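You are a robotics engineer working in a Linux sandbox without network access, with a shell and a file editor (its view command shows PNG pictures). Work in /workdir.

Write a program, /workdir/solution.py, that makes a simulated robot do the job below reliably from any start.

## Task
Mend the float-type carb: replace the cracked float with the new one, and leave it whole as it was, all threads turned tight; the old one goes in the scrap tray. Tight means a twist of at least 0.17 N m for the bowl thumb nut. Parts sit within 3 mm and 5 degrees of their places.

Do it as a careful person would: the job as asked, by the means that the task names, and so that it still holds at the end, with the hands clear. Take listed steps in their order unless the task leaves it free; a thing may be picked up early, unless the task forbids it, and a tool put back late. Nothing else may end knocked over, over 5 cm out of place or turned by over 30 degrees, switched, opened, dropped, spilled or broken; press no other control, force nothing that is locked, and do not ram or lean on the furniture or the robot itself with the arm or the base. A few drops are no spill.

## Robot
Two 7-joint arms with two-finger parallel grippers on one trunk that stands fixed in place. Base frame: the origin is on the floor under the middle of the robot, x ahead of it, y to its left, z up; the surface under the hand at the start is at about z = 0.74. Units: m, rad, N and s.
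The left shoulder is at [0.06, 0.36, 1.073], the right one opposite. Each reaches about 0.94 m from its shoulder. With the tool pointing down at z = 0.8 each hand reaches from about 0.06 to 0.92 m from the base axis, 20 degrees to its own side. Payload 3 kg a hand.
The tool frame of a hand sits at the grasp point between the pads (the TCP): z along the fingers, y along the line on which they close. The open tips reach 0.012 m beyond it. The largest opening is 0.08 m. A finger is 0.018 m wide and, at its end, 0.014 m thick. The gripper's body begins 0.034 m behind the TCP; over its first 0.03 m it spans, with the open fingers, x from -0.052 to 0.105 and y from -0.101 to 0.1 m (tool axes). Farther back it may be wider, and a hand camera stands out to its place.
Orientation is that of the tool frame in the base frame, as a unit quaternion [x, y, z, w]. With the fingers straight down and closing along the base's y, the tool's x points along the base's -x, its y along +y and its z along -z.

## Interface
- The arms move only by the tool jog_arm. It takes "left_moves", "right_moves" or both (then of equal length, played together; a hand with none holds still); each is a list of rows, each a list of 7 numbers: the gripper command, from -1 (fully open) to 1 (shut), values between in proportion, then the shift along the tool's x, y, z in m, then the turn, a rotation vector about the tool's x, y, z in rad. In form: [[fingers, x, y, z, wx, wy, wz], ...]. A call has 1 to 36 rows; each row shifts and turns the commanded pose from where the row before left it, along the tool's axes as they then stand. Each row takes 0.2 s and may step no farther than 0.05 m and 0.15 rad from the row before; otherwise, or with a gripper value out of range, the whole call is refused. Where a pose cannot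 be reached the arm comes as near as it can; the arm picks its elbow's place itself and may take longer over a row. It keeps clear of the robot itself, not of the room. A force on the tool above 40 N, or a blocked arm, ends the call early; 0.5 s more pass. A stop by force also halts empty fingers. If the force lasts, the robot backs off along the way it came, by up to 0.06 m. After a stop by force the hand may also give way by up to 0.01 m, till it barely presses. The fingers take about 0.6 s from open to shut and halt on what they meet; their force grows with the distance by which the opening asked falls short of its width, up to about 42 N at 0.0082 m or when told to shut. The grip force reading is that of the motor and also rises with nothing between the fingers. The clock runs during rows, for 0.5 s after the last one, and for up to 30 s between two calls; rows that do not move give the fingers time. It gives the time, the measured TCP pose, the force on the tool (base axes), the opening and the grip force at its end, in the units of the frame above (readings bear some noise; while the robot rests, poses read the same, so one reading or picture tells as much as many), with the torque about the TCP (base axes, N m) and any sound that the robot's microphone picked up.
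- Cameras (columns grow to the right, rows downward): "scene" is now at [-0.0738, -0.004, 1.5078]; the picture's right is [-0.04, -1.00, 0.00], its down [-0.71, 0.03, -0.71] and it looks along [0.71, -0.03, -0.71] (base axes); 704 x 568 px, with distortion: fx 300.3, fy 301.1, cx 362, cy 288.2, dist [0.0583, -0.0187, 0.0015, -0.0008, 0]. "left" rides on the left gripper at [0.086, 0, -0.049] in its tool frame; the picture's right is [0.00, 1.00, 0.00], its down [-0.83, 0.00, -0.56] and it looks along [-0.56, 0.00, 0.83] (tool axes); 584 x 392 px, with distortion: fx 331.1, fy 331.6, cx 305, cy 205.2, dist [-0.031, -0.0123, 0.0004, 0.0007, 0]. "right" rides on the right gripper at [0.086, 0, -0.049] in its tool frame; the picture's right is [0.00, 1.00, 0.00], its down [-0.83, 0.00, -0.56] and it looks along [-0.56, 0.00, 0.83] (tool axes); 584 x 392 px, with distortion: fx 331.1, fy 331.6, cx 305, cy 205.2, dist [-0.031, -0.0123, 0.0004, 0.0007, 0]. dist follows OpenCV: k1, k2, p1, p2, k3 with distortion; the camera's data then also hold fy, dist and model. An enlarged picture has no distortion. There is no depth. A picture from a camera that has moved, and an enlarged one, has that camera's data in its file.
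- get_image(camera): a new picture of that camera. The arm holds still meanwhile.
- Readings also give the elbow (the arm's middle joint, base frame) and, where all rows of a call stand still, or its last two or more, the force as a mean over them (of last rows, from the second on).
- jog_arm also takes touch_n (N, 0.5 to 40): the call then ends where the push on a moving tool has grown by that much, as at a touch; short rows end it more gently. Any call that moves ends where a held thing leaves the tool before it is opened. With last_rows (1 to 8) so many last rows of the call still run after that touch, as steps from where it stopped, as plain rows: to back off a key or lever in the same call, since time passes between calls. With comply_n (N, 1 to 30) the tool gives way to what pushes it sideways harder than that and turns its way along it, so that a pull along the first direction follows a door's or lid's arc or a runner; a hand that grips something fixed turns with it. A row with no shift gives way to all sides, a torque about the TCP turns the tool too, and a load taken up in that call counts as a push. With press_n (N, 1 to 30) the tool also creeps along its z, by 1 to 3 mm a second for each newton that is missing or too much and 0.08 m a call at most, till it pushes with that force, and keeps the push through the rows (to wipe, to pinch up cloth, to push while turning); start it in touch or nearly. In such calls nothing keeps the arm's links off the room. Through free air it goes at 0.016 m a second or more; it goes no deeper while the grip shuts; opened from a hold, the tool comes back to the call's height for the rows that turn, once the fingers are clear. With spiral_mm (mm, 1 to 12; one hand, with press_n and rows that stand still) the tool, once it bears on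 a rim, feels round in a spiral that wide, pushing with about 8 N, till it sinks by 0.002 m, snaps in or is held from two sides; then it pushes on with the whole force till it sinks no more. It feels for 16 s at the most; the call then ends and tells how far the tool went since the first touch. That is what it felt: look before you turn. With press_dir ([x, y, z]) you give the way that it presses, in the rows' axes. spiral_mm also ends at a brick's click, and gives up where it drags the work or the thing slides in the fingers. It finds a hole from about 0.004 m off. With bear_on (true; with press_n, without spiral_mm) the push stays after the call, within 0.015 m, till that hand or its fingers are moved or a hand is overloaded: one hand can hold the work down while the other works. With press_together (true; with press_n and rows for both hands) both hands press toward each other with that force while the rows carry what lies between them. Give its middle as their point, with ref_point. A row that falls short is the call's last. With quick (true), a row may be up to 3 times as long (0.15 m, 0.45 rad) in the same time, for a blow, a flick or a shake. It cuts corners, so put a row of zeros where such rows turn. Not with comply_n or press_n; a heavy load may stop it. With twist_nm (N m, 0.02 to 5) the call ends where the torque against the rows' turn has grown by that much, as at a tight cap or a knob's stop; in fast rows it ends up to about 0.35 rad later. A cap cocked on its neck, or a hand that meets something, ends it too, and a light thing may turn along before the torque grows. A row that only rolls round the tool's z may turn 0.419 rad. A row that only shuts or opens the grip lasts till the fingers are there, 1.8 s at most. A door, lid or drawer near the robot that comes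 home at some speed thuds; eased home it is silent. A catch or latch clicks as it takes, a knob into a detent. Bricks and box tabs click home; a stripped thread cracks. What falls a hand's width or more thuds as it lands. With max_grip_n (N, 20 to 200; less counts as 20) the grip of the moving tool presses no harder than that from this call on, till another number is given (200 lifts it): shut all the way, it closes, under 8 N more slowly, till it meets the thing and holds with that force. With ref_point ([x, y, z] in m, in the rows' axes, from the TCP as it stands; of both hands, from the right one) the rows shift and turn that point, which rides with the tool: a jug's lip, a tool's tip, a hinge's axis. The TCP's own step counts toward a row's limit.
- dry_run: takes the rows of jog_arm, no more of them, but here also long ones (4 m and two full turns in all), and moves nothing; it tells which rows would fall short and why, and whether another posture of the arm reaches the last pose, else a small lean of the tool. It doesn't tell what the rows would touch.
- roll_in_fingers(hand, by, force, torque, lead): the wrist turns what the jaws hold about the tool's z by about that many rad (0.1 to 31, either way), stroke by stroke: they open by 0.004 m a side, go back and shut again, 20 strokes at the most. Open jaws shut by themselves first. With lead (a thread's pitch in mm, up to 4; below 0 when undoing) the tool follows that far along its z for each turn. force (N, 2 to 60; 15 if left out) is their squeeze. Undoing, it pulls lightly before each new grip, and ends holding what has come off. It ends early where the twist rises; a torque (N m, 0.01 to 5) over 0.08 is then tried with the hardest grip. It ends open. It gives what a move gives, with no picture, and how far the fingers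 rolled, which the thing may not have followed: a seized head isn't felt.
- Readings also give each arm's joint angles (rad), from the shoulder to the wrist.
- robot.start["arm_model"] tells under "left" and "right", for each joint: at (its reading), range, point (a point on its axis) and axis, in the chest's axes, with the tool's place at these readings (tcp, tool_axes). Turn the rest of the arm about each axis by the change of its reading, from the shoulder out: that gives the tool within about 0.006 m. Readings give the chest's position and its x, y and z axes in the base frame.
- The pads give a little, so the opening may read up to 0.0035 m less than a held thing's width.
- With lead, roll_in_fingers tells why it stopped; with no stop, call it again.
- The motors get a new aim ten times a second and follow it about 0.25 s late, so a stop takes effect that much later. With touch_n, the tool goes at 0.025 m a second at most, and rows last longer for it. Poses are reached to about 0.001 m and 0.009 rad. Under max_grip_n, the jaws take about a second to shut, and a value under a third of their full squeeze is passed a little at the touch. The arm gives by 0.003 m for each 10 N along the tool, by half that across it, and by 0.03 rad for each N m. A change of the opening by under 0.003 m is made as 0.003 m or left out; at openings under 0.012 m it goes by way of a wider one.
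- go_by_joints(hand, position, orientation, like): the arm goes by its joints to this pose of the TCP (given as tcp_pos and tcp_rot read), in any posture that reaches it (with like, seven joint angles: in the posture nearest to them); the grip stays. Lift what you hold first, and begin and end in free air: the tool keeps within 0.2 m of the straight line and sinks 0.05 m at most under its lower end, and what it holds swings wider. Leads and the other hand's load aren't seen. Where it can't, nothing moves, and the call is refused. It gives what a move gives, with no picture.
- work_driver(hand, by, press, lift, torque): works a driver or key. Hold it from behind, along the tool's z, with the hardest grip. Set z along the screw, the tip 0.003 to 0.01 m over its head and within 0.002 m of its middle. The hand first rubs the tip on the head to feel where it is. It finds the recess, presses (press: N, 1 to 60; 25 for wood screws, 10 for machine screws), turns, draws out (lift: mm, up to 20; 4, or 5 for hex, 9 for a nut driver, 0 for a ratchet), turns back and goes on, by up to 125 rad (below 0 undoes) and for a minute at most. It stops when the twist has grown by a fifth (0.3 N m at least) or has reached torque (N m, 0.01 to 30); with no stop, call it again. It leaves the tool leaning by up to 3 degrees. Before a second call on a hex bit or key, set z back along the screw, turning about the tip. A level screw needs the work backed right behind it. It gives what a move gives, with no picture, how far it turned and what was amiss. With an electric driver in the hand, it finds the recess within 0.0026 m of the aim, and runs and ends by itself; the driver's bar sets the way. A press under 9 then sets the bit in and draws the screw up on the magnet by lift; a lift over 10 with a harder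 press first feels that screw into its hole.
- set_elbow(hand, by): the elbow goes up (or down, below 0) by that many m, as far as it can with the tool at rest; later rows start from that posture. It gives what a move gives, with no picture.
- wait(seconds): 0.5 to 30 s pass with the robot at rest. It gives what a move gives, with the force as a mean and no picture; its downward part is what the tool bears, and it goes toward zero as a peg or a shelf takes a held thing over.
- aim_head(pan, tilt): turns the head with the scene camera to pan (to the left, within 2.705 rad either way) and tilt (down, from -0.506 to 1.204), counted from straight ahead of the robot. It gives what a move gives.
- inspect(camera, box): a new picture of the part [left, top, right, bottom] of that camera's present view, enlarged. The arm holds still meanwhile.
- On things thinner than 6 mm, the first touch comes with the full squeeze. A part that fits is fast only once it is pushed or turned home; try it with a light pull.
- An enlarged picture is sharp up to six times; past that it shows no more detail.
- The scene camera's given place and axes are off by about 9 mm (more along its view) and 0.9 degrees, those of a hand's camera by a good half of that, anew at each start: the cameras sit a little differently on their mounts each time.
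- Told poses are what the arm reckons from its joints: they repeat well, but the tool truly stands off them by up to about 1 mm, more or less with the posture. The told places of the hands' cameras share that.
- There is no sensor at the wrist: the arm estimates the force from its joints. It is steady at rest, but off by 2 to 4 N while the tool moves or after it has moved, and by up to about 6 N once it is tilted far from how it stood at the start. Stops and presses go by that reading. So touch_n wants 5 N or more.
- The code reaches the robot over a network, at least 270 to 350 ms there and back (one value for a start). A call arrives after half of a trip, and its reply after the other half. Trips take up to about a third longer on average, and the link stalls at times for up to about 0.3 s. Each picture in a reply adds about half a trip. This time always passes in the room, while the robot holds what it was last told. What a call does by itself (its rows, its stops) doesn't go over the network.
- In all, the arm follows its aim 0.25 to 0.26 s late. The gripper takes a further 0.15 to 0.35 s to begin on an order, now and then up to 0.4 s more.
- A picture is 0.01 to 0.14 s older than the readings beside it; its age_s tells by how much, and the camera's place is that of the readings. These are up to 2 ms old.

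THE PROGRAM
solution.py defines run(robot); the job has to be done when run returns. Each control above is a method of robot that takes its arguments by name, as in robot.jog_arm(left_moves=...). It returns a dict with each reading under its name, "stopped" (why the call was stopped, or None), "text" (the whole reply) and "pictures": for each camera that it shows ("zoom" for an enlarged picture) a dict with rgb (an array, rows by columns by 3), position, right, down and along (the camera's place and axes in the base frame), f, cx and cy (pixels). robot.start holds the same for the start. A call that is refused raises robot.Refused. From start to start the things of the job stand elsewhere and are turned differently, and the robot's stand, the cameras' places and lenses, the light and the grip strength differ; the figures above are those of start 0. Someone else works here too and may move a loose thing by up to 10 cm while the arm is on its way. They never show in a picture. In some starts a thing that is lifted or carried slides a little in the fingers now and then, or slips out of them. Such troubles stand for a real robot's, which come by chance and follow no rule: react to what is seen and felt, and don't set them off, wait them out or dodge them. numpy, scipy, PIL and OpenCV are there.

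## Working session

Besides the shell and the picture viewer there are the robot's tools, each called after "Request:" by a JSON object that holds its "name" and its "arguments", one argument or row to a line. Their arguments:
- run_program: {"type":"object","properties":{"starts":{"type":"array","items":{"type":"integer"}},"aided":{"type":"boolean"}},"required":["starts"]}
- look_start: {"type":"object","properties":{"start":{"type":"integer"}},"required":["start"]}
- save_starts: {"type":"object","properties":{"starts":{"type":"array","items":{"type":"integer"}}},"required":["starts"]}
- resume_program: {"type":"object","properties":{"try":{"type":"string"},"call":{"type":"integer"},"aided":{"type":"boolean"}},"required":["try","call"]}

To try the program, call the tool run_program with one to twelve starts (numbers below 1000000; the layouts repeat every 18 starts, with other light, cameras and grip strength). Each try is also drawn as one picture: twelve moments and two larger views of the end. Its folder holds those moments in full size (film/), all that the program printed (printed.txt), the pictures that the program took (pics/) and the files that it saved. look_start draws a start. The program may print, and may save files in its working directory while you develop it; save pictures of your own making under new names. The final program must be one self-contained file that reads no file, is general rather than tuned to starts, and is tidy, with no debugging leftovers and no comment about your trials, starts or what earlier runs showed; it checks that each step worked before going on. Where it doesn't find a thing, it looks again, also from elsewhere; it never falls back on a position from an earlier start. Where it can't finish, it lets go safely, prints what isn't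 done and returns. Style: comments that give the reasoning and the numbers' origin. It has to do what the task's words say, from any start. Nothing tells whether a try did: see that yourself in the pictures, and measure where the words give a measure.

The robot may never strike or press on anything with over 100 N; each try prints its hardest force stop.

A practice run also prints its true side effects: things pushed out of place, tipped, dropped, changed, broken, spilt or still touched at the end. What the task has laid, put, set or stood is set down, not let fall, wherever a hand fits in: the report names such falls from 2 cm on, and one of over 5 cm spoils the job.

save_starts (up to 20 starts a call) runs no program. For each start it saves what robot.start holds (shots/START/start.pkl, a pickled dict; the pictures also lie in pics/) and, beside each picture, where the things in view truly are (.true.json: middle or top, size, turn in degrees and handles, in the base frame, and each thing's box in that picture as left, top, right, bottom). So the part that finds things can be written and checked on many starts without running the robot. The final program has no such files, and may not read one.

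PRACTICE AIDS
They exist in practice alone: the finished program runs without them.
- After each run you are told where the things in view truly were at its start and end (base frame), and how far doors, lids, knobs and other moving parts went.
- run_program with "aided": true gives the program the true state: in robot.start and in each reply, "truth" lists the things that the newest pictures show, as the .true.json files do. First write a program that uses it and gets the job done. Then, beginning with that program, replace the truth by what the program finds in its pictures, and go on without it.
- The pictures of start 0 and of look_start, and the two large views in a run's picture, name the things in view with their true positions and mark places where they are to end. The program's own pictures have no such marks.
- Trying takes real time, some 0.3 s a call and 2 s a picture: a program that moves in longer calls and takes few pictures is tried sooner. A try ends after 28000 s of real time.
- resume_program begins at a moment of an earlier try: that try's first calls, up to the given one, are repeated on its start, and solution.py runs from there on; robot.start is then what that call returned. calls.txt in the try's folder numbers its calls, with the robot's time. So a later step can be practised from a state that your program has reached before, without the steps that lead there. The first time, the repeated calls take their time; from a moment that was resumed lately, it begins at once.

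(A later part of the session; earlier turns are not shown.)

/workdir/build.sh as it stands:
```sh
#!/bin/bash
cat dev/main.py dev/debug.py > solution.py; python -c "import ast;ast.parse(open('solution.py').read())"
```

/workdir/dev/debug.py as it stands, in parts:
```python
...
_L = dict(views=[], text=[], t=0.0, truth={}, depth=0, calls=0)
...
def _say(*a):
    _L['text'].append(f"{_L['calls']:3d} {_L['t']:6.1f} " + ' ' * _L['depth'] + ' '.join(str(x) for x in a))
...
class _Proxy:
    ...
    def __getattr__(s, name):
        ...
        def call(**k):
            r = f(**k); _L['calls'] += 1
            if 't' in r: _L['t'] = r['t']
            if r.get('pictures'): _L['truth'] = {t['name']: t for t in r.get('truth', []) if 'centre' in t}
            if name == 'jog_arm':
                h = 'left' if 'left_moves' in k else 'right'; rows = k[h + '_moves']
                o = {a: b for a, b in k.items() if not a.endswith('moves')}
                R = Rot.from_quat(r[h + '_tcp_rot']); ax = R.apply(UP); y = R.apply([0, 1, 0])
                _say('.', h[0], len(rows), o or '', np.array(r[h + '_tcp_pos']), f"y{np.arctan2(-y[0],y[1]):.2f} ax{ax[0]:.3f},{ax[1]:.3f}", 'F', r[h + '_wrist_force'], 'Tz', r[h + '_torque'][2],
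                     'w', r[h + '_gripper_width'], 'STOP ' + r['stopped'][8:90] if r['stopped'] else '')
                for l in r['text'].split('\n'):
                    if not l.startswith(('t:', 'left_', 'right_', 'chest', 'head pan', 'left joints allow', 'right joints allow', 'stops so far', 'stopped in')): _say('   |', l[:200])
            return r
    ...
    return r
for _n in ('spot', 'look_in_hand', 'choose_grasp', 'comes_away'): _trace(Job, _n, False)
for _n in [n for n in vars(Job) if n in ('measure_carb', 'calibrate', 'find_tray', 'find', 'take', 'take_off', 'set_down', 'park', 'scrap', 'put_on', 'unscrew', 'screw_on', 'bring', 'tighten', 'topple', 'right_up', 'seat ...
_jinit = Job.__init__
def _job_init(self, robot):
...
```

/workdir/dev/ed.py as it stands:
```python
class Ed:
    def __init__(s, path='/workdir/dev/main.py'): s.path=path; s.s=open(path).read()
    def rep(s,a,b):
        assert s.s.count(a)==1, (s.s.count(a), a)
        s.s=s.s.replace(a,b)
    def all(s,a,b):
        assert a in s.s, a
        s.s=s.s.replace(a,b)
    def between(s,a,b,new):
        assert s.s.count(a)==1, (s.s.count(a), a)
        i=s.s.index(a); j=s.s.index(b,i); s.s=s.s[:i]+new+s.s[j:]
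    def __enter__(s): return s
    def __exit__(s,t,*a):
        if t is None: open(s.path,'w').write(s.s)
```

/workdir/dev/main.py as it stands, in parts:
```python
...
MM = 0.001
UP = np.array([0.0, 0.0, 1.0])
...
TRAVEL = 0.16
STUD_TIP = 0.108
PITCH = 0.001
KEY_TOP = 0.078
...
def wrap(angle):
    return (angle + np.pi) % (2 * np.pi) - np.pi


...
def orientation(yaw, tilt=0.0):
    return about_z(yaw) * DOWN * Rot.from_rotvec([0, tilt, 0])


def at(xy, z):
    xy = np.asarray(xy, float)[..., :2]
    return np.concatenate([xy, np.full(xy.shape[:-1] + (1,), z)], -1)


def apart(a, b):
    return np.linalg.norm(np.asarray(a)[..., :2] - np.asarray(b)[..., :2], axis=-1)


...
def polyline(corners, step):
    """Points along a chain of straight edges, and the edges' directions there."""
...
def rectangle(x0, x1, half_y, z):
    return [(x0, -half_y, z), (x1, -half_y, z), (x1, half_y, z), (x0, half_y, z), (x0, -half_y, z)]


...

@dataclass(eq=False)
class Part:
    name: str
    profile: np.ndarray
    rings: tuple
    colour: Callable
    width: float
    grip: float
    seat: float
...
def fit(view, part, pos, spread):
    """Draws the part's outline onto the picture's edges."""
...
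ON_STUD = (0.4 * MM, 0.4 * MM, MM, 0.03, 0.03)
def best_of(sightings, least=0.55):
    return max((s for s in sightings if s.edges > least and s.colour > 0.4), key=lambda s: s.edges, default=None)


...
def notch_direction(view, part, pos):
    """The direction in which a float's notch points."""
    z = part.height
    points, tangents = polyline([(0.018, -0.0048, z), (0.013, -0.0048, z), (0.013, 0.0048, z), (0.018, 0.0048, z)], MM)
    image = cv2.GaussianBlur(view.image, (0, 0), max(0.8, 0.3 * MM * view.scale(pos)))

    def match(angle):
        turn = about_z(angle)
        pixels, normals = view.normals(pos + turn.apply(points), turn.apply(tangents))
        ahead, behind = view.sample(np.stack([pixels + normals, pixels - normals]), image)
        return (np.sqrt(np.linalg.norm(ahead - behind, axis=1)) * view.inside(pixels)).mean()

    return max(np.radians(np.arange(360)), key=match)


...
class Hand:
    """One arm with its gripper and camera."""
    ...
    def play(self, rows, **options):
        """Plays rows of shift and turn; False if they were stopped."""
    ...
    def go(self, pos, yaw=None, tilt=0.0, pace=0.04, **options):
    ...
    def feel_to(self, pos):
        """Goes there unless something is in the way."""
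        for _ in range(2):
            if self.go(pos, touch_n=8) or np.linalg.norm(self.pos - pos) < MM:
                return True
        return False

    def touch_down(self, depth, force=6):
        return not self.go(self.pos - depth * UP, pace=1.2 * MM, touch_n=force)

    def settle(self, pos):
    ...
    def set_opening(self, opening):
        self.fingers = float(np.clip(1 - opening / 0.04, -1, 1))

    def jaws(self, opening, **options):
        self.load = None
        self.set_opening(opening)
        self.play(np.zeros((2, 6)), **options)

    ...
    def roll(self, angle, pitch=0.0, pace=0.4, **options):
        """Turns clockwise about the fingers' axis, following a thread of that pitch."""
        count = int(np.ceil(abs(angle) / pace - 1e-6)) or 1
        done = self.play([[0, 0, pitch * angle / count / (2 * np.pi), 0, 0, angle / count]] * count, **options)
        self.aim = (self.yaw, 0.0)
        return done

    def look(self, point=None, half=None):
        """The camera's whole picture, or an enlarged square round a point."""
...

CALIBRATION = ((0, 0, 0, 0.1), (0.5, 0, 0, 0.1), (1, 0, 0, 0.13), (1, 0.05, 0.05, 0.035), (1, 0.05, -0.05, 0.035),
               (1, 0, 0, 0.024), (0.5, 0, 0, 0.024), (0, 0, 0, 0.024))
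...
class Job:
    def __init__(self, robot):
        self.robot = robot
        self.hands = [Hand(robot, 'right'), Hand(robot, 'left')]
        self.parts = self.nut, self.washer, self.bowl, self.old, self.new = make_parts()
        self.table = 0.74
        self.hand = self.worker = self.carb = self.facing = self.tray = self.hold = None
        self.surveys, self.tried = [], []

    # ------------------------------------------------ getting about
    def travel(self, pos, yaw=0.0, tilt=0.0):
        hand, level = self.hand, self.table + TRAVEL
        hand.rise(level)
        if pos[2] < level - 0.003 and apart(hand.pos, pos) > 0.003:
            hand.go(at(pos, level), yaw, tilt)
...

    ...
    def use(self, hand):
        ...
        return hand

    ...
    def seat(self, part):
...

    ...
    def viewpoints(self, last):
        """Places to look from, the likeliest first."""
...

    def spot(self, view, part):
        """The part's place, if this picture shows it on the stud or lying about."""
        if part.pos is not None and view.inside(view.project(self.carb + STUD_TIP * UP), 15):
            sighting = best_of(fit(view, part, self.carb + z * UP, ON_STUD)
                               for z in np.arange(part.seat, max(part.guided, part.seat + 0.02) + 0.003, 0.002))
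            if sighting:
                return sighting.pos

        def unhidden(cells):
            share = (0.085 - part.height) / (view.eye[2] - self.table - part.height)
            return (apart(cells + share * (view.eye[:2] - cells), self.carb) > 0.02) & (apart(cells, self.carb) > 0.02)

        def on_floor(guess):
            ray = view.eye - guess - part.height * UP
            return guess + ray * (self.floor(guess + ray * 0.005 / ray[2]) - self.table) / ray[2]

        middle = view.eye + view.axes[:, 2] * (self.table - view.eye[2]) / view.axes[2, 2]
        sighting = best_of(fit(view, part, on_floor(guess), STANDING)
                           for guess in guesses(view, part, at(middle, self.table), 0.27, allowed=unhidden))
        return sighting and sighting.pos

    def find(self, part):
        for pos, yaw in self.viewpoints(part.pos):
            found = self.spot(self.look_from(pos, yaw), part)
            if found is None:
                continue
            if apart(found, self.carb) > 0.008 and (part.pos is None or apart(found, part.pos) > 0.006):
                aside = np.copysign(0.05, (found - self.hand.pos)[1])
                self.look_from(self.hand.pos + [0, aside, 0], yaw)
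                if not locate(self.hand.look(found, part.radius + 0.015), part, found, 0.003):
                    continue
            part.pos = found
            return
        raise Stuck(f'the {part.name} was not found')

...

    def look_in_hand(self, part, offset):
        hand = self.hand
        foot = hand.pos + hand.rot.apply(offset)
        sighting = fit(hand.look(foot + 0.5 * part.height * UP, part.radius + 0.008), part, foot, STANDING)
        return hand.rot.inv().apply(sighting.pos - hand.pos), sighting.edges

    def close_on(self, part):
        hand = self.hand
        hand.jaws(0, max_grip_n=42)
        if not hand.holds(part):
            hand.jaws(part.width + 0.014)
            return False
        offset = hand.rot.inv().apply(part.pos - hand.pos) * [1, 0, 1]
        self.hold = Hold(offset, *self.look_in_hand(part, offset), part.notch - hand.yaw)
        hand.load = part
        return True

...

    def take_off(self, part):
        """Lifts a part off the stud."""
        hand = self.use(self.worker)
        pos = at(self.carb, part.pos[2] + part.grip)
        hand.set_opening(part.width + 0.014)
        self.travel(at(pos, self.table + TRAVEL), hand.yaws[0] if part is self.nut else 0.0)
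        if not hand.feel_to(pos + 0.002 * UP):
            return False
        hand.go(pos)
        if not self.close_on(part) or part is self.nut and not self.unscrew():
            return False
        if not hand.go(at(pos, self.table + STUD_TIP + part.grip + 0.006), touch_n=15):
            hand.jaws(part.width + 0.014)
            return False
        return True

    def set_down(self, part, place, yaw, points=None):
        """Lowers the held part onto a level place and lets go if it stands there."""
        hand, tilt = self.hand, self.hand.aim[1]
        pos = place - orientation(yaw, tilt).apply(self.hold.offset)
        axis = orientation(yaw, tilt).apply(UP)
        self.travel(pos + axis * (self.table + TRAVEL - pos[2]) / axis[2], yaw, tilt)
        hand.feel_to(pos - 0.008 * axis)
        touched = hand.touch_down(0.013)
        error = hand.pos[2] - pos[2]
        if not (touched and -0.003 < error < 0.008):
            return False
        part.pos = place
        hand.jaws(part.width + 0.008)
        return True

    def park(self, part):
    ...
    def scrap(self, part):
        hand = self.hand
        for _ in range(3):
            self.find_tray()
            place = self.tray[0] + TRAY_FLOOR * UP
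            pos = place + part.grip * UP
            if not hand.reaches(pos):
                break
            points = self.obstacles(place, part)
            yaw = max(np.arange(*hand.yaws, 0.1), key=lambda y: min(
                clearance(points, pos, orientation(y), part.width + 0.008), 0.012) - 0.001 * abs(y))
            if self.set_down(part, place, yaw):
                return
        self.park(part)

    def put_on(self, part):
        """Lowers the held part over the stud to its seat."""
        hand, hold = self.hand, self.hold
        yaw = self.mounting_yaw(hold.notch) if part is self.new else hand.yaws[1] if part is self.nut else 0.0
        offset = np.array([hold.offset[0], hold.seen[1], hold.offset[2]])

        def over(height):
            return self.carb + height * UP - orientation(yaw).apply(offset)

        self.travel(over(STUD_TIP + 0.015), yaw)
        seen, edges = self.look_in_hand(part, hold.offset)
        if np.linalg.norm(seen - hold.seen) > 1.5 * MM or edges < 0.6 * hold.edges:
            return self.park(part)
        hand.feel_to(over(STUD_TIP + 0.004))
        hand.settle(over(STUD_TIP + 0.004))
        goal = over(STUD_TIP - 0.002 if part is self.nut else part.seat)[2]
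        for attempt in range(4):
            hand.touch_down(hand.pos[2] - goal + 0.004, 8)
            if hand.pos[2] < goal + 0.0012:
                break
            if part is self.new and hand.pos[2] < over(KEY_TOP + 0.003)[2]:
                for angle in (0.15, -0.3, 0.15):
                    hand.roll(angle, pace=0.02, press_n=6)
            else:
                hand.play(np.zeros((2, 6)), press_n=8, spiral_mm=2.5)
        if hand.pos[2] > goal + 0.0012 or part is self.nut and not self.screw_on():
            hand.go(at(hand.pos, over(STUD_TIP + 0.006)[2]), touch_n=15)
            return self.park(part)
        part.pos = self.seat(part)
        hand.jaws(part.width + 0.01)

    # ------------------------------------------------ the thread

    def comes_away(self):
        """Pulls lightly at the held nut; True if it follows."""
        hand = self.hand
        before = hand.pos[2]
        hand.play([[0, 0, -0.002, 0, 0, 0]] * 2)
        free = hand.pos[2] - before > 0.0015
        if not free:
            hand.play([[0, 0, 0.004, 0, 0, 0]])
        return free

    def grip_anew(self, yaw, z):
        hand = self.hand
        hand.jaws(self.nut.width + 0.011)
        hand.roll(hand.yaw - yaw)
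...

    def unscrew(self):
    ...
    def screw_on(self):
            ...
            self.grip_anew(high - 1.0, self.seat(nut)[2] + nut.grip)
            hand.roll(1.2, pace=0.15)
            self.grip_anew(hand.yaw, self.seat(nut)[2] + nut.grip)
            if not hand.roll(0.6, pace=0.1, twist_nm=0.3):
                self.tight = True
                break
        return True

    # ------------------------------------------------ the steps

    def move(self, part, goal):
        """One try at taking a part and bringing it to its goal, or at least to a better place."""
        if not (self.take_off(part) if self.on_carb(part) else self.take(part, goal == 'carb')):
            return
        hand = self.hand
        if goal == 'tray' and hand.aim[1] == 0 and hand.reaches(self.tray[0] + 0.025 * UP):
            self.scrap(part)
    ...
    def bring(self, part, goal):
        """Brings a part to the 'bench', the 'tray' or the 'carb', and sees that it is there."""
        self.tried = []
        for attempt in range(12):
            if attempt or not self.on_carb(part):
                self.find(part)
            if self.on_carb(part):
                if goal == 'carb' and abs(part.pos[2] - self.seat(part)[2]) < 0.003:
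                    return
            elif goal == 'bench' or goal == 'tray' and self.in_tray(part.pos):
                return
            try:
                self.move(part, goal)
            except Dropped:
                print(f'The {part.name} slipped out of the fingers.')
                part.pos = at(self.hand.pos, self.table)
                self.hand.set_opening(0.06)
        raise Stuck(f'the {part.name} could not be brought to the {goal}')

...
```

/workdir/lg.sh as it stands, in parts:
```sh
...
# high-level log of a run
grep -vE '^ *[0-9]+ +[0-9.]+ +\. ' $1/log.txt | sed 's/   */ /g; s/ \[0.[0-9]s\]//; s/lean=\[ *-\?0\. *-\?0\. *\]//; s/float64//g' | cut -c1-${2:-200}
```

View /workdir/pics/s.png

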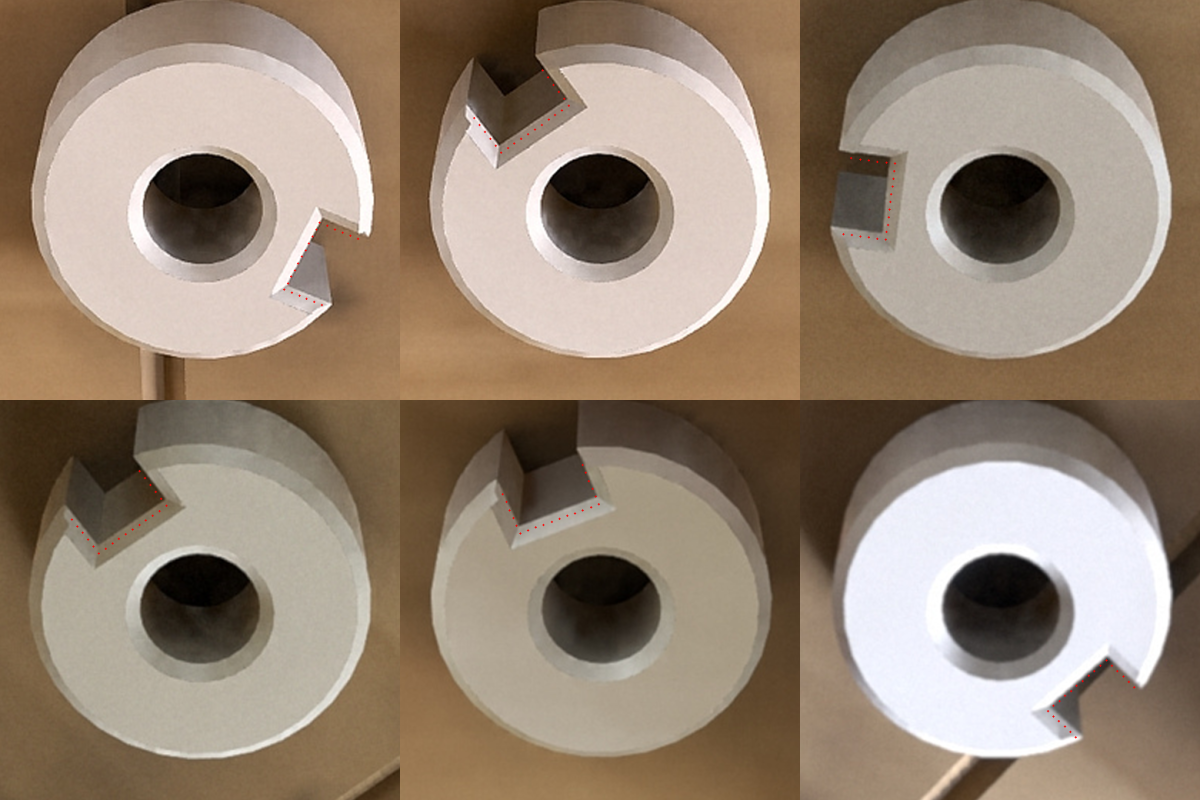

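```bash
cd /workdir/dev; cp main.py main_017.py; python - <<'EOF'
from ed import Ed
with Ed() as e:
    e.rep('''    z = part.height
    points, tangents = polyline([(0.018, -0.0048, z), (0.013, -0.0048, z), (0.013, 0.0048, z), (0.018, 0.0048, z)], MM)
''','''    points, tangents = polyline(rectangle(0.0133, 0.019, 0.0048, 0.0173)[2:] + [(0.019, -0.0048, 0.0173)], MM)
''')
    e.rep("return max(np.radians(np.arange(360)), key=match)","return max(np.radians(np.arange(0, 360, 0.5)), key=match)")
    e.between('''@dataclass
class Hold:''','CALIBRATION = ','''@dataclass
class Hold:
    """How a part sits in the fingers."""
    offset: np.ndarray
    notch: float


''')
    e.between('    def look_in_hand(','    def close_on(','')
    e.rep("Hold(offset, *self.look_in_hand(part, offset), part.notch - hand.yaw)","Hold(offset, part.notch - hand.yaw)")
    e.between('    def spot(','        def unhidden','''    def spot_on_stud(self, part):
        """The part's place if it is on the stud, from an enlarged picture."""
        view = self.hand.look(self.seat(part) + part.height * UP, part.radius + 0.02)
        sighting = best_of((fit(view, part, self.carb + z * UP, ON_STUD)
                            for z in np.arange(part.seat, max(part.guided, part.seat + 0.02) + 0.003, 0.002)), 0.4)
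        if sighting and part is self.new:
            part.notch = notch_direction(view, part, sighting.pos)
        return sighting and sighting.pos

    def spot(self, view, part):
        """The part's place, if this picture shows it lying about."""
''')
    e.rep('''    def find(self, part):
        for pos, yaw in self.viewpoints(part.pos):''','''    def find(self, part):
        if part.pos is not None and apart(part.pos, self.carb) < 0.03:
            self.use(self.worker)
            for yaw in (0.0, 1.5, 3.0):
                self.travel(self.carb + TRAVEL * UP, -yaw * self.hand.side)
                found = self.spot_on_stud(part)
                if found is not None:
                    part.pos = found
                    return
        for pos, yaw in self.viewpoints(part.pos):''')
    e.rep("if apart(found, self.carb) > 0.008 and (part.pos is None or apart(found, part.pos) > 0.006):","if part.pos is None or apart(found, part.pos) > 0.006:")
    e.between('    def take_off(','    def set_down(','''    def grip_on_stud(self, part, yaw):
        hand = self.use(self.worker)
        pos = at(self.carb, part.pos[2] + part.grip)
        hand.set_opening(part.width + 0.014)
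        self.travel(at(pos, self.table + TRAVEL), yaw)
        if not hand.feel_to(pos + 0.002 * UP):
            return False
        hand.go(pos)
        return self.close_on(part)

    def take_off(self, part):
        """Lifts a part off the stud."""
        hand = self.worker
        if not self.grip_on_stud(part, hand.yaws[0] if part is self.nut else 0.0):
            return False
        if part is self.nut and not self.unscrew():
            return False
        if not hand.go(at(self.carb, self.table + STUD_TIP + part.grip + 0.006), touch_n=15):
            hand.jaws(part.width + 0.014)
            return False
        return True

''')
    e.between('        offset = np.array([hold.offset[0]','    # ------------------------------------------------ the thread','''
        def over(height):
            return self.carb + height * UP - orientation(yaw).apply(hold.offset)

        self.travel(over(STUD_TIP + 0.015), yaw)
        hand.feel_to(over(STUD_TIP + 0.004))
        hand.settle(over(STUD_TIP + 0.004))
        goal = over(STUD_TIP - 0.002 if part is self.nut else part.seat)[2]
        for _ in range(4):
            hand.touch_down(hand.pos[2] - goal + 0.004, 8)
            if hand.pos[2] < goal + 0.0012:
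                break
            if part is self.new and hand.pos[2] < over(KEY_TOP + 0.003)[2]:
                if not self.feel_for_key(over(KEY_TOP - 0.005)[2]):
                    break
            else:
                hand.play(np.zeros((2, 6)), press_n=8, spiral_mm=2.5)
        if hand.pos[2] > goal + 0.0012 or part is self.nut and not self.screw_on():
            hand.go(at(hand.pos, over(STUD_TIP + 0.006)[2]), touch_n=15)
            return self.park(part)
        part.pos = self.seat(part)
        hand.jaws(part.width + 0.01)

    def feel_for_key(self, sunk):
        """Turns the float to and fro under a light push till the hand has sunk to that height."""
        hand, start = self.hand, self.hand.yaw
        for turn in [*np.arange(0.1, 0.45, 0.1), *np.arange(0.3, -0.85, -0.1), *np.arange(-0.7, 0.85, 0.1)]:
            if hand.pos[2] < sunk:
                return True
            hand.roll(hand.yaw - start - turn, pace=0.025, press_n=6)
        return False

    def key_error(self):
        return wrap(self.new.notch - self.facing - np.pi)

    def trim(self):
        """Turns the seated float to the middle of its play on the key."""
        if self.grip_on_stud(self.new, 0.0):
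            self.hand.roll(np.clip(self.key_error(), -0.12, 0.12), pace=0.02)
            self.hand.jaws(self.new.width + 0.01)

''')
    e.between('''        for _ in range(3):
            self.grip_anew(high - 1.0''','    # ------------------------------------------------ the steps','''        self.grip_anew((low + high) / 2, self.seat(nut)[2] + nut.grip)
        self.tight = self.tighten()
        return True

    def tighten(self):
        hand = self.hand
        hand.load = None
        for torque in (0.3, 0.3, 0.25, 0.22, 0.22):
            hand.reading = self.robot.roll_in_fingers(hand=hand.name, by=4.0, force=42, torque=torque, lead=PITCH / MM)
            if hand.reading['stopped'] and abs(hand.reading['fingers rolled']) < 0.1:
                return True
        return False

''')
    e.rep('''                if goal == 'carb' and abs(part.pos[2] - self.seat(part)[2]) < 0.003:
                    return
''','''                if goal == 'carb' and abs(part.pos[2] - self.seat(part)[2]) < 0.003:
                    if part is not self.new or abs(self.key_error()) < np.radians(2.5):
                        return
                    self.trim()
                    continue
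''')
    e.rep("        self.surveys, self.tried = [], []\n","        self.surveys, self.tried, self.tight = [], [], True\n")
with Ed('/workdir/dev/debug.py') as e:
    e.rep("for _n in ('spot', 'look_in_hand', 'choose_grasp', 'comes_away')","for _n in ('spot', 'spot_on_stud', 'choose_grasp', 'comes_away')")
    e.rep("'tighten', 'topple'","'tighten', 'trim', 'feel_for_key', 'topple'")
    e.rep("            if name == 'jog_arm':","""            if name == 'roll_in_fingers': _say('roll', k, {a: b for a, b in r.items() if not a.startswith(('left', 'right', 'chest', 'head', 'text', 'truth', 'pictures'))})
            if name == 'jog_arm':""")
    e.rep("_jinit = Job.__init__","""_play = Hand.play
def _hand_play(self, rows, **k):
    part, before = self.load, self.pos
    try: return _play(self, rows, **k)
    except Dropped:
        _say('DROP', part.name, 'between', before, self.pos); print('DROP', _L['calls'], part.name, before.round(3), self.pos.round(3)); raise
Hand.play = _hand_play
_jinit = Job.__init__""")
EOF
cd ..; ./build.sh; python - <<'EOF'
import sys; sys.path.insert(0,'/workdir/dev')
from main import *
print(rectangle(0.0133, 0.019, 0.0048, 0.0173)[2:] + [(0.019, -0.0048, 0.0173)])
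EOF
```

```text
[(0.019, 0.0048, 0.0173), (0.0133, 0.0048, 0.0173), (0.0133, -0.0048, 0.0173), (0.019, -0.0048, 0.0173)]
```

Request:
{"name": "run_program", "arguments": {
  "starts": [0,4,5,8,9,12],
  "aided": true
}}

```text
start 0: the program ran to its end; ended at 601 s after 308 calls; force stops 0; side effects: none; picture: runs/020_start0/film.png
truly, at the start (base frame, m): new float middle [0.747, 0.033, 0.749], turned 102.0 degrees; float bowl middle [0.67, 0.05, 0.817], turned -90.0 degrees; fiber washer middle [0.67, 0.05, 0.838], turned -90.0 degrees; bowl thumb nut middle [0.67, 0.05, 0.847], turned -90.0 degrees; scrap tray top [0.594, -0.153, 0.744], turned -114.0 degrees; scrap tray middle [0.594, -0.153, 0.754], turned -114.0 degrees; push rod middle [0.773, 0.321, 0.801], turned -90.0 degrees; head nut middle [0.59, 0.38, 0.748], turned -90.0 degrees; push rod middle [0.774, 0.371, 0.801], turned -90.0 degrees; rocker arm middle [0.685, 0.345, 0.746], turned -90.0 degrees; head nut middle [0.59, 0.43, 0.748], turned -90.0 degrees; rocker arm middle [0.685, 0.4, 0.746], turned -90.0 degrees; rocker nut middle [0.65, 0.465, 0.749], turned -90.0 degrees; head nut middle [0.59, 0.48, 0.748], turned -90.0 degrees; push rod stand middle [0.775, 0.345, 0.758], turned -90.0 degrees; blue valve spring middle [0.71, 0.465, 0.752], turned -90.0 degrees
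truly, at the end (base frame, m): new float middle [0.67, 0.05, 0.811], turned -89.0 degrees; float bowl middle [0.671, 0.05, 0.817], turned -90.0 degrees; fiber washer middle [0.67, 0.05, 0.838], turned -90.0 degrees; bowl thumb nut middle [0.67, 0.05, 0.847], turned -48.0 degrees; cracked float middle [0.592, -0.151, 0.753], turned -67.0 degrees; scrap tray top [0.594, -0.153, 0.744], turned -114.0 degrees; head nut middle [0.59, 0.48, 0.748], turned -90.0 degrees; head nut middle [0.59, 0.43, 0.748], turned -90.0 degrees; head nut middle [0.59, 0.53, 0.748], turned -90.0 degrees; head nut middle [0.59, 0.38, 0.748], turned -90.0 degrees; rocker nut middle [0.65, 0.465, 0.749], turned -90.0 degrees; rocker nut middle [0.65, 0.52, 0.749], turned -90.0 degrees; rocker arm middle [0.685, 0.4, 0.746], turned -90.0 degrees; blue valve spring middle [0.71, 0.465, 0.752], turned -90.0 degrees; blue valve spring middle [0.71, 0.52, 0.752], turned -90.0 degrees; rocker arm middle [0.685, 0.345, 0.746], turned -90.0 degrees
t 600.8 calls 308

start 4: the program ran to its end; ended at 801 s after 406 calls; force stops 1, the hardest at 40 N; side effects: none; picture: runs/020_start4/film.png
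truly, at the start (base frame, m): new float middle [0.748, 0.096, 0.749], turned -28.0 degrees; float bowl middle [0.67, 0.0, 0.817], turned -90.0 degrees; fiber washer middle [0.67, 0.0, 0.838], turned -90.0 degrees; bowl thumb nut middle [0.67, 0.0, 0.847], turned -90.0 degrees; scrap tray top [0.658, -0.136, 0.744], turned -124.0 degrees; push rod middle [0.773, 0.271, 0.801], turned -90.0 degrees; push rod middle [0.774, 0.321, 0.801], turned -90.0 degrees; washer peg middle [0.671, 0.202, 0.754], turned -106.0 degrees; rocker arm middle [0.685, 0.295, 0.746], turned -90.0 degrees; head nut middle [0.59, 0.33, 0.748], turned -90.0 degrees; push rod stand middle [0.775, 0.295, 0.758], turned -90.0 degrees; rocker arm middle [0.685, 0.35, 0.746], turned -90.0 degrees; head nut middle [0.59, 0.38, 0.748], turned -90.0 degrees; rocker nut middle [0.65, 0.415, 0.749], turned -90.0 degrees; soccer ball middle [0.882, 0.392, 0.842], turned -97.0 degrees; blue valve spring middle [0.71, 0.415, 0.752], turned -90.0 degrees
truly, at the end (base frame, m): new float middle [0.67, -0.001, 0.811], turned -85.0 degrees; float bowl middle [0.67, 0.0, 0.817], turned -70.0 degrees; fiber washer middle [0.67, 0.001, 0.838], turned -99.0 degrees; bowl thumb nut middle [0.67, 0.0, 0.847], turned -46.0 degrees; cracked float middle [0.658, -0.133, 0.753], turned 13.0 degrees; scrap tray top [0.658, -0.136, 0.744], turned -124.0 degrees; head nut middle [0.59, 0.48, 0.748], turned -90.0 degrees; head nut middle [0.59, 0.43, 0.748], turned -90.0 degrees; head nut middle [0.59, 0.38, 0.748], turned -90.0 degrees; head nut middle [0.59, 0.33, 0.748], turned -90.0 degrees; rocker nut middle [0.65, 0.47, 0.749], turned -90.0 degrees; rocker nut middle [0.65, 0.415, 0.749], turned -90.0 degrees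; blue valve spring middle [0.71, 0.47, 0.752], turned -90.0 degrees; blue valve spring middle [0.71, 0.415, 0.752], turned -90.0 degrees; rocker arm middle [0.685, 0.35, 0.746], turned -90.0 degrees
t 800.4 calls 406

start 5: the program ran to its end; ended at 625 s after 323 calls; force stops 0; side effects: none; picture: runs/020_start5/film.png
truly, at the start (base frame, m): new float middle [0.74, 0.115, 0.749], turned -72.0 degrees; float bowl middle [0.67, -0.1, 0.817], turned -90.0 degrees; fiber washer middle [0.67, -0.1, 0.838], turned -90.0 degrees; bowl thumb nut middle [0.67, -0.1, 0.847], turned -90.0 degrees; scrap tray top [0.709, -0.216, 0.744], turned -76.0 degrees; head nut middle [0.59, 0.23, 0.748], turned -90.0 degrees; push rod middle [0.773, 0.171, 0.801], turned -90.0 degrees; rocker arm middle [0.685, 0.195, 0.746], turned -90.0 degrees; push rod middle [0.774, 0.221, 0.801], turned -90.0 degrees; head nut middle [0.59, 0.28, 0.748], turned -90.0 degrees; rocker arm middle [0.685, 0.25, 0.746], turned -90.0 degrees; scrap tray middle [0.709, -0.216, 0.754], turned -76.0 degrees; rocker nut middle [0.65, 0.315, 0.749], turned -90.0 degrees; head nut middle [0.59, 0.33, 0.748], turned -90.0 degrees; push rod stand middle [0.775, 0.195, 0.758], turned -90.0 degrees; washer peg middle [0.739, -0.036, 0.754], turned -85.0 degrees
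truly, at the end (base frame, m): new float middle [0.67, -0.1, 0.811], turned -91.0 degrees; float bowl middle [0.671, -0.1, 0.817], turned -80.0 degrees; fiber washer middle [0.67, -0.099, 0.838], turned -90.0 degrees; bowl thumb nut middle [0.67, -0.1, 0.847], turned -40.0 degrees; cracked float middle [0.708, -0.213, 0.753], turned -35.0 degrees; scrap tray top [0.709, -0.216, 0.744], turned -76.0 degrees; head nut middle [0.59, 0.38, 0.748], turned -90.0 degrees; head nut middle [0.59, 0.33, 0.748], turned -90.0 degrees; rocker nut middle [0.65, 0.37, 0.749], turned -90.0 degrees; head nut middle [0.59, 0.28, 0.748], turned -90.0 degrees; rocker nut middle [0.65, 0.315, 0.749], turned -90.0 degrees; head nut middle [0.59, 0.23, 0.748], turned -90.0 degrees; blue valve spring middle [0.71, 0.37, 0.752], turned -90.0 degrees
t 625.1 calls 323

start 8: the program ran to its end; ended at 648 s after 335 calls; force stops 0; side effects: none; picture: runs/020_start8/film.png
truly, at the start (base frame, m): new float middle [0.681, 0.205, 0.749], turned -74.0 degrees; float bowl middle [0.67, 0.0, 0.817], turned -90.0 degrees; fiber washer middle [0.67, 0.0, 0.838], turned -90.0 degrees; bowl thumb nut middle [0.67, 0.0, 0.847], turned -90.0 degrees; scrap tray top [0.671, -0.195, 0.744], turned -96.0 degrees; scrap tray middle [0.671, -0.195, 0.754], turned -96.0 degrees; head nut middle [0.59, 0.33, 0.748], turned -90.0 degrees; push rod middle [0.773, 0.271, 0.801], turned -90.0 degrees; push rod middle [0.774, 0.321, 0.801], turned -90.0 degrees; head nut middle [0.59, 0.38, 0.748], turned -90.0 degrees; rocker arm middle [0.685, 0.295, 0.746], turned -90.0 degrees; rocker arm middle [0.685, 0.35, 0.746], turned -90.0 degrees; rocker nut middle [0.65, 0.415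, 0.749], turned -90.0 degrees; washer peg middle [0.669, 0.091, 0.754], turned -103.0 degrees; head nut middle [0.59, 0.43, 0.748], turned -90.0 degrees; push rod stand middle [0.775, 0.295, 0.758], turned -90.0 degrees
truly, at the end (base frame, m): new float middle [0.67, 0.0, 0.811], turned -90.0 degrees; float bowl middle [0.67, 0.0, 0.817], turned -90.0 degrees; fiber washer middle [0.67, 0.0, 0.838], turned -90.0 degrees; bowl thumb nut middle [0.67, 0.0, 0.847], turned -40.0 degrees; cracked float middle [0.669, -0.193, 0.753], turned -141.0 degrees; scrap tray top [0.671, -0.195, 0.744], turned -96.0 degrees; head nut middle [0.59, 0.48, 0.748], turned -90.0 degrees; head nut middle [0.59, 0.43, 0.748], turned -90.0 degrees; head nut middle [0.59, 0.38, 0.748], turned -90.0 degrees; head nut middle [0.59, 0.33, 0.748], turned -90.0 degrees; rocker nut middle [0.65, 0.47, 0.749], turned -90.0 degrees; rocker nut middle [0.65, 0.415, 0.749], turned -90.0 degrees; blue valve spring middle [0.71, 0.47, 0.752], turned -90.0 degrees; blue valve spring middle [0.71, 0.415, 0.752], turned -90.0 degrees; rocker arm middle [0.685, 0.35, 0.746], turned -90.0 degrees
t 647.9 calls 335

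start 9: the program ran to its end; ended at 556 s after 279 calls; force stops 0; side effects: none; picture: runs/020_start9/film.png
truly, at the start (base frame, m): new float middle [0.665, 0.086, 0.749], turned -70.0 degrees; float bowl middle [0.77, 0.0, 0.817], turned -90.0 degrees; fiber washer middle [0.77, 0.0, 0.838], turned -90.0 degrees; bowl thumb nut middle [0.77, 0.0, 0.847], turned -90.0 degrees; scrap tray top [0.699, -0.177, 0.744], turned -119.0 degrees; head nut middle [0.69, 0.33, 0.748], turned -90.0 degrees; head nut middle [0.69, 0.38, 0.748], turned -90.0 degrees; head nut middle [0.69, 0.43, 0.748], turned -90.0 degrees; rocker nut middle [0.75, 0.415, 0.749], turned -90.0 degrees; scrap tray middle [0.699, -0.177, 0.754], turned -119.0 degrees; push rod middle [0.874, 0.32, 0.801], turned -90.0 degrees; rocker arm middle [0.785, 0.295, 0.746], turned -90.0 degrees; push rod middle [0.873, 0.271, 0.801], turned -90.0 degrees; rocker arm middle [0.785, 0.35, 0.746], turned -90.0 degrees; washer peg middle [0.754, 0.186, 0.754], turned -127.0 degrees; head nut middle [0.69, 0.48, 0.748], turned -90.0 degrees
truly, at the end (base frame, m): new float middle [0.77, 0.001, 0.811], turned -90.0 degrees; float bowl middle [0.77, 0.0, 0.817], turned -39.0 degrees; fiber washer middle [0.77, 0.0, 0.838], turned -90.0 degrees; bowl thumb nut middle [0.77, 0.0, 0.847], turned -34.0 degrees; cracked float middle [0.698, -0.174, 0.753], turned -73.0 degrees; scrap tray top [0.699, -0.177, 0.744], turned -119.0 degrees; head nut middle [0.69, 0.48, 0.748], turned -90.0 degrees; head nut middle [0.69, 0.43, 0.748], turned -90.0 degrees; head nut middle [0.69, 0.38, 0.748], turned -90.0 degrees; head nut middle [0.69, 0.33, 0.748], turned -90.0 degrees
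t 556.0 calls 279

start 12: the program ran to its end; ended at 638 s after 324 calls; force stops 1, the hardest at 40 N; side effects: none; picture: runs/020_start12/film.png
truly, at the start (base frame, m): new float middle [0.603, 0.186, 0.749], turned 14.0 degrees; float bowl middle [0.67, 0.0, 0.817], turned -90.0 degrees; fiber washer middle [0.67, 0.0, 0.838], turned -90.0 degrees; bowl thumb nut middle [0.67, 0.0, 0.847], turned -90.0 degrees; scrap tray top [0.664, -0.238, 0.744], turned -76.0 degrees; push rod middle [0.773, 0.271, 0.801], turned -90.0 degrees; push rod middle [0.774, 0.321, 0.801], turned -90.0 degrees; rocker arm middle [0.685, 0.295, 0.746], turned -90.0 degrees; head nut middle [0.59, 0.33, 0.748], turned -90.0 degrees; push rod stand middle [0.775, 0.295, 0.758], turned -90.0 degrees; rocker arm middle [0.685, 0.35, 0.746], turned -90.0 degrees; scrap tray middle [0.664, -0.238, 0.754], turned -76.0 degrees; head nut middle [0.59, 0.38, 0.748], turned -90.0 degrees; washer peg middle [0.611, 0.111, 0.754], turned -102.0 degrees; rocker nut middle [0.65, 0.415, 0.749], turned -90.0 degrees; blue valve spring middle [0.71, 0.415, 0.752], turned -90.0 degrees
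truly, at the end (base frame, m): new float middle [0.67, 0.0, 0.811], turned -90.0 degrees; float bowl middle [0.67, 0.0, 0.817], turned -79.0 degrees; fiber washer middle [0.67, 0.0, 0.838], turned -70.0 degrees; bowl thumb nut middle [0.67, 0.0, 0.847], turned -45.0 degrees; cracked float middle [0.661, -0.238, 0.753], turned -119.0 degrees; scrap tray top [0.664, -0.238, 0.744], turned -76.0 degrees; head nut middle [0.59, 0.48, 0.748], turned -90.0 degrees; head nut middle [0.59, 0.43, 0.748], turned -90.0 degrees; head nut middle [0.59, 0.38, 0.748], turned -90.0 degrees; head nut middle [0.59, 0.33, 0.748], turned -90.0 degrees; rocker nut middle [0.65, 0.47, 0.749], turned -90.0 degrees; rocker nut middle [0.65, 0.415, 0.749], turned -90.0 degrees; blue valve spring middle [0.71, 0.47, 0.752], turned -90.0 degrees; blue valve spring middle [0.71, 0.415, 0.752], turned -90.0 degrees; rocker arm middle [0.685, 0.35, 0.746], turned -90.0 degrees
DROP 229 fibre washer [0.532 0.048 0.753] [0.532 0.048 0.9  ]
The fibre washer slipped out of the fingers.
t 638.2 calls 324
```

```bash
cd /workdir; for s in 0 4 5 8 9 12; do echo "== $s"; grep -E "roll \{|notch_direction|trim|feel_for_key|STOP.*40 N|exceed|above" runs/020_start$s/log.txt | sed 's/   */ /g' | cut -c1-230; done
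```

```text
== 0
160 295.6 < notch_direction v32 new float [0.7474 0.0324 0.7407] = 3.342 TRUE [0.747, 0.033] z[0.74, 0.759] yaw102.0 tilt0 [0.1s]
166 301.6 < notch_direction v35 new float [0.7474 0.0322 0.7407] = 3.342 TRUE [0.747, 0.033] z[0.74, 0.759] yaw102.0 tilt0 [0.1s]
176 315.5 < notch_direction v40 new float [ 0.778 -0.045 0.7407] = 3.325 TRUE [0.778, -0.044] z[0.74, 0.759] yaw101.0 tilt0 [0.1s]
178 317.3 < notch_direction v41 new float [ 0.7779 -0.045 0.7407] = 3.325 TRUE [0.778, -0.044] z[0.74, 0.759] yaw101.0 tilt0 [0.1s]
193 356.4 < notch_direction v43 new float [0.6711 0.0494 0.8032] = 6.266 TRUE [0.67, 0.05] z[0.802, 0.821] yaw-89.0 tilt0 [0.1s]
301 576.7 roll {'hand': 'right', 'by': 4.0, 'force': 42, 'torque': 0.3, 'lead': 1.0} {'stopped': 'the twist at the wrist rose to the torque asked for', 't': 576.7, 'fingers rolled': 0.297, 'strokes': 2}
302 589.1 roll {'hand': 'right', 'by': 4.0, 'force': 42, 'torque': 0.3, 'lead': 1.0} {'stopped': 'the twist at the wrist rose to the torque asked for', 't': 589.1, 'fingers rolled': 0.035, 'strokes': 2}
== 4
148 275.9 < notch_direction v28 new float [0.7479 0.0977 0.7407] = 1.073 TRUE [0.748, 0.096] z[0.74, 0.759] yaw-28.0 tilt0 [0.1s]
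177 321.0 < notch_direction v41 new float [0.7474 0.0969 0.7407] = 1.082 TRUE [0.748, 0.096] z[0.74, 0.759] yaw-28.0 tilt0 [0.1s]
179 322.9 < notch_direction v42 new float [0.7475 0.097 0.7407] = 1.082 TRUE [0.748, 0.096] z[0.74, 0.759] yaw-28.0 tilt0 [0.1s]
196 355.9 < notch_direction v46 new float [ 0.5587 -0.1105 0.7407] = 0.8988 TRUE [0.559, -0.112] z[0.74, 0.759] yaw-39.0 tilt0 [0.1s]
202 363.2 < notch_direction v49 new float [ 0.5586 -0.1104 0.7407] = 0.8901 TRUE [0.559, -0.112] z[0.74, 0.759] yaw-39.0 tilt0 [0.1s]
219 394.9 < notch_direction v53 new float [ 0.4849 -0.1005 0.7407] = 1.588 TRUE [0.486, -0.102] z[0.74, 0.759] yaw1.0 tilt0 [0.1s]
223 404.2 < notch_direction v54 new float [ 0.4853 -0.1002 0.7407] = 1.588 TRUE [0.486, -0.102] z[0.74, 0.759] yaw1.0 tilt0 [0.1s]
234 437.9 > feel_for_key 0.8336
234 437.9 < feel_for_key = True 
235 440.0 > feel_for_key 0.8336
235 440.0 < feel_for_key = True 
236 442.1 > feel_for_key 0.8336
236 442.1 < feel_for_key = True 
237 444.1 > feel_for_key 0.8336
237 444.1 < feel_for_key = True 
250 471.5 < notch_direction v58 new float [ 0.4804 -0.0706 0.7407] = 2.478 TRUE [0.481, -0.072] z[0.74, 0.759] yaw52.0 tilt0 [0.1s]
252 473.6 < notch_direction v59 new float [ 0.4804 -0.0707 0.7407] = 2.478 TRUE [0.481, -0.072] z[0.74, 0.759] yaw52.0 tilt0 [0.1s]
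267 516.0 < notch_direction v61 new float [0.6697 0.0017 0.8028] = 6.231 TRUE [0.67, 0.0] z[0.802, 0.821] yaw-91.0 tilt0 [0.1s]
267 516.0 > trim 
276 530.3 < notch_direction v62 new float [0.6698 0.0016 0.8028] = 6.196 TRUE [0.67, 0.0] z[0.802, 0.821] yaw-89.0 tilt0 [0.1s]
276 530.3 > trim 
285 544.3 < notch_direction v63 new float [0.6699 0.0005 0.8027] = 6.257 TRUE [0.67, -0.001] z[0.802, 0.821] yaw-85.0 tilt0 [0.1s]
318 602.9 . r 2 {'max_grip_n': 42} [0.5148 0.0514 0.7533] y-0.17 ax0.003,0.006 F [1.8, 0.8, -0.1] Tz 0.2 w 0.0221 STOP in row 1 (right hand): the force on the tool passed its limit at 40 N (the reading
399 775.8 roll {'hand': 'right', 'by': 4.0, 'force': 42, 'torque': 0.3, 'lead': 1.0} {'stopped': 'the twist at the wrist rose to the torque asked for', 't': 775.8, 'stops so far': '1, the hardest at 40 N', 'fingers rolled': 0.663,
400 788.3 roll {'hand': 'right', 'by': 4.0, 'force': 42, 'torque': 0.3, 'lead': 1.0} {'stopped': 'the twist at the wrist rose to the torque asked for', 't': 788.3, 'stops so far': '1, the hardest at 40 N', 'fingers rolled': 0.035,
== 5
148 279.2 < notch_direction v28 new float [0.7397 0.1153 0.7407] = 0.3142 TRUE [0.74, 0.115] z[0.74, 0.759] yaw-72.0 tilt0 [0.1s]
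154 286.8 < notch_direction v31 new float [0.7398 0.1154 0.7407] = 0.3054 TRUE [0.74, 0.115] z[0.74, 0.759] yaw-72.0 tilt0 [0.1s]
180 329.2 < notch_direction v40 new float [0.4646 0.0003 0.7407] = 6.056 TRUE [0.464, 0.0] z[0.74, 0.759] yaw-103.0 tilt0 [0.1s]
182 331.3 < notch_direction v41 new float [0.4646 0.0004 0.7407] = 6.065 TRUE [0.464, 0.0] z[0.74, 0.759] yaw-103.0 tilt0 [0.1s]
199 367.6 < notch_direction v43 new float [ 0.6701 -0.0995 0.8026] = 6.266 TRUE [0.67, -0.1] z[0.802, 0.821] yaw-91.0 tilt0 [0.1s]
316 601.4 roll {'hand': 'right', 'by': 4.0, 'force': 42, 'torque': 0.3, 'lead': 1.0} {'stopped': 'the twist at the wrist rose to the torque asked for', 't': 601.4, 'fingers rolled': 0.192, 'strokes': 2}
317 613.7 roll {'hand': 'right', 'by': 4.0, 'force': 42, 'torque': 0.3, 'lead': 1.0} {'stopped': 'the twist at the wrist rose to the torque asked for', 't': 613.7, 'fingers rolled': 0.017, 'strokes': 2}
== 8
148 282.3 < notch_direction v28 new float [0.6818 0.2049 0.7405] = 0.288 TRUE [0.681, 0.205] z[0.74, 0.759] yaw-74.0 tilt0 [0.1s]
179 334.3 < notch_direction v42 new float [0.6816 0.207 0.7405] = 0.2967 TRUE [0.681, 0.205] z[0.74, 0.759] yaw-74.0 tilt0 [0.1s]
181 336.4 < notch_direction v43 new float [0.6815 0.207 0.7405] = 0.2967 TRUE [0.681, 0.205] z[0.74, 0.759] yaw-74.0 tilt0 [0.1s]
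198 369.4 < notch_direction v47 new float [0.486 0.0885 0.7405] = 0.2967 TRUE [0.485, 0.087] z[0.74, 0.759] yaw-74.0 tilt0 [0.1s]
202 379.2 < notch_direction v48 new float [0.4859 0.0868 0.7405] = 0.288 TRUE [0.485, 0.087] z[0.74, 0.759] yaw-74.0 tilt0 [0.1s]
218 414.3 < notch_direction v50 new float [ 0.6708 -0.0001 0.8027] = 0 TRUE [0.67, 0.0] z[0.802, 0.821] yaw-90.0 tilt0 [0.1s]
329 636.3 roll {'hand': 'right', 'by': 4.0, 'force': 42, 'torque': 0.3, 'lead': 1.0} {'stopped': 'the twist at the wrist rose to the torque asked for', 't': 636.3, 'fingers rolled': 0.035, 'strokes': 2}
== 9
150 278.6 < notch_direction v29 new float [0.666 0.0866 0.7404] = 0.3578 TRUE [0.665, 0.086] z[0.74, 0.759] yaw-70.0 tilt0 [0.1s]
152 280.5 < notch_direction v30 new float [0.666 0.0866 0.7404] = 0.3578 TRUE [0.665, 0.086] z[0.74, 0.759] yaw-70.0 tilt0 [0.1s]
173 320.0 < notch_direction v32 new float [0.7709 0.0003 0.8029] = 6.274 TRUE [0.77, 0.001] z[0.802, 0.821] yaw-90.0 tilt0 [0.1s]
272 531.4 roll {'hand': 'right', 'by': 4.0, 'force': 42, 'torque': 0.3, 'lead': 1.0} {'stopped': 'the twist at the wrist rose to the torque asked for', 't': 531.4, 'fingers rolled': 0.541, 'strokes': 2}
273 543.5 roll {'hand': 'right', 'by': 4.0, 'force': 42, 'torque': 0.3, 'lead': 1.0} {'stopped': 'the twist at the wrist rose to the torque asked for', 't': 543.5, 'fingers rolled': 0.017, 'strokes': 2}
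== 12
148 275.1 < notch_direction v28 new float [0.6035 0.1859 0.7403] = 1.806 TRUE [0.603, 0.186] z[0.74, 0.759] yaw14.0 tilt0 [0.1s]
154 281.5 < notch_direction v31 new float [0.6034 0.186 0.7403] = 1.798 TRUE [0.603, 0.186] z[0.74, 0.759] yaw14.0 tilt0 [0.1s]
171 315.0 < notch_direction v35 new float [0.537 0.1207 0.7403] = 2.33 TRUE [0.537, 0.121] z[0.74, 0.759] yaw43.0 tilt0 [0.1s]
173 316.8 < notch_direction v36 new float [0.5371 0.1207 0.7403] = 2.33 TRUE [0.537, 0.121] z[0.74, 0.759] yaw43.0 tilt0 [0.1s]
190 360.7 < notch_direction v38 new float [ 0.6705 -0. 0.8026] = 0 TRUE [0.67, 0.0] z[0.802, 0.821] yaw-90.0 tilt0 [0.1s]
228 434.5 . r 2 {'max_grip_n': 42} [0.5323 0.0482 0.7527] y-0.00 ax0.000,0.000 F [-2.4, -0.1, 2.2] Tz 0.2 w 0.0185 STOP in row 1 (right hand): the force on the tool passed its limit at 40 N (the reading
317 614.2 roll {'hand': 'right', 'by': 4.0, 'force': 42, 'torque': 0.3, 'lead': 1.0} {'stopped': 'the twist at the wrist rose to the torque asked for', 't': 614.2, 'stops so far': '1, the hardest at 40 N', 'fingers rolled': 0.262,
318 626.6 roll {'hand': 'right', 'by': 4.0, 'force': 42, 'torque': 0.3, 'lead': 1.0} {'stopped': 'the twist at the wrist rose to the torque asked for', 't': 626.6, 'stops so far': '1, the hardest at 40 N', 'fingers rolled': 0.017,
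```

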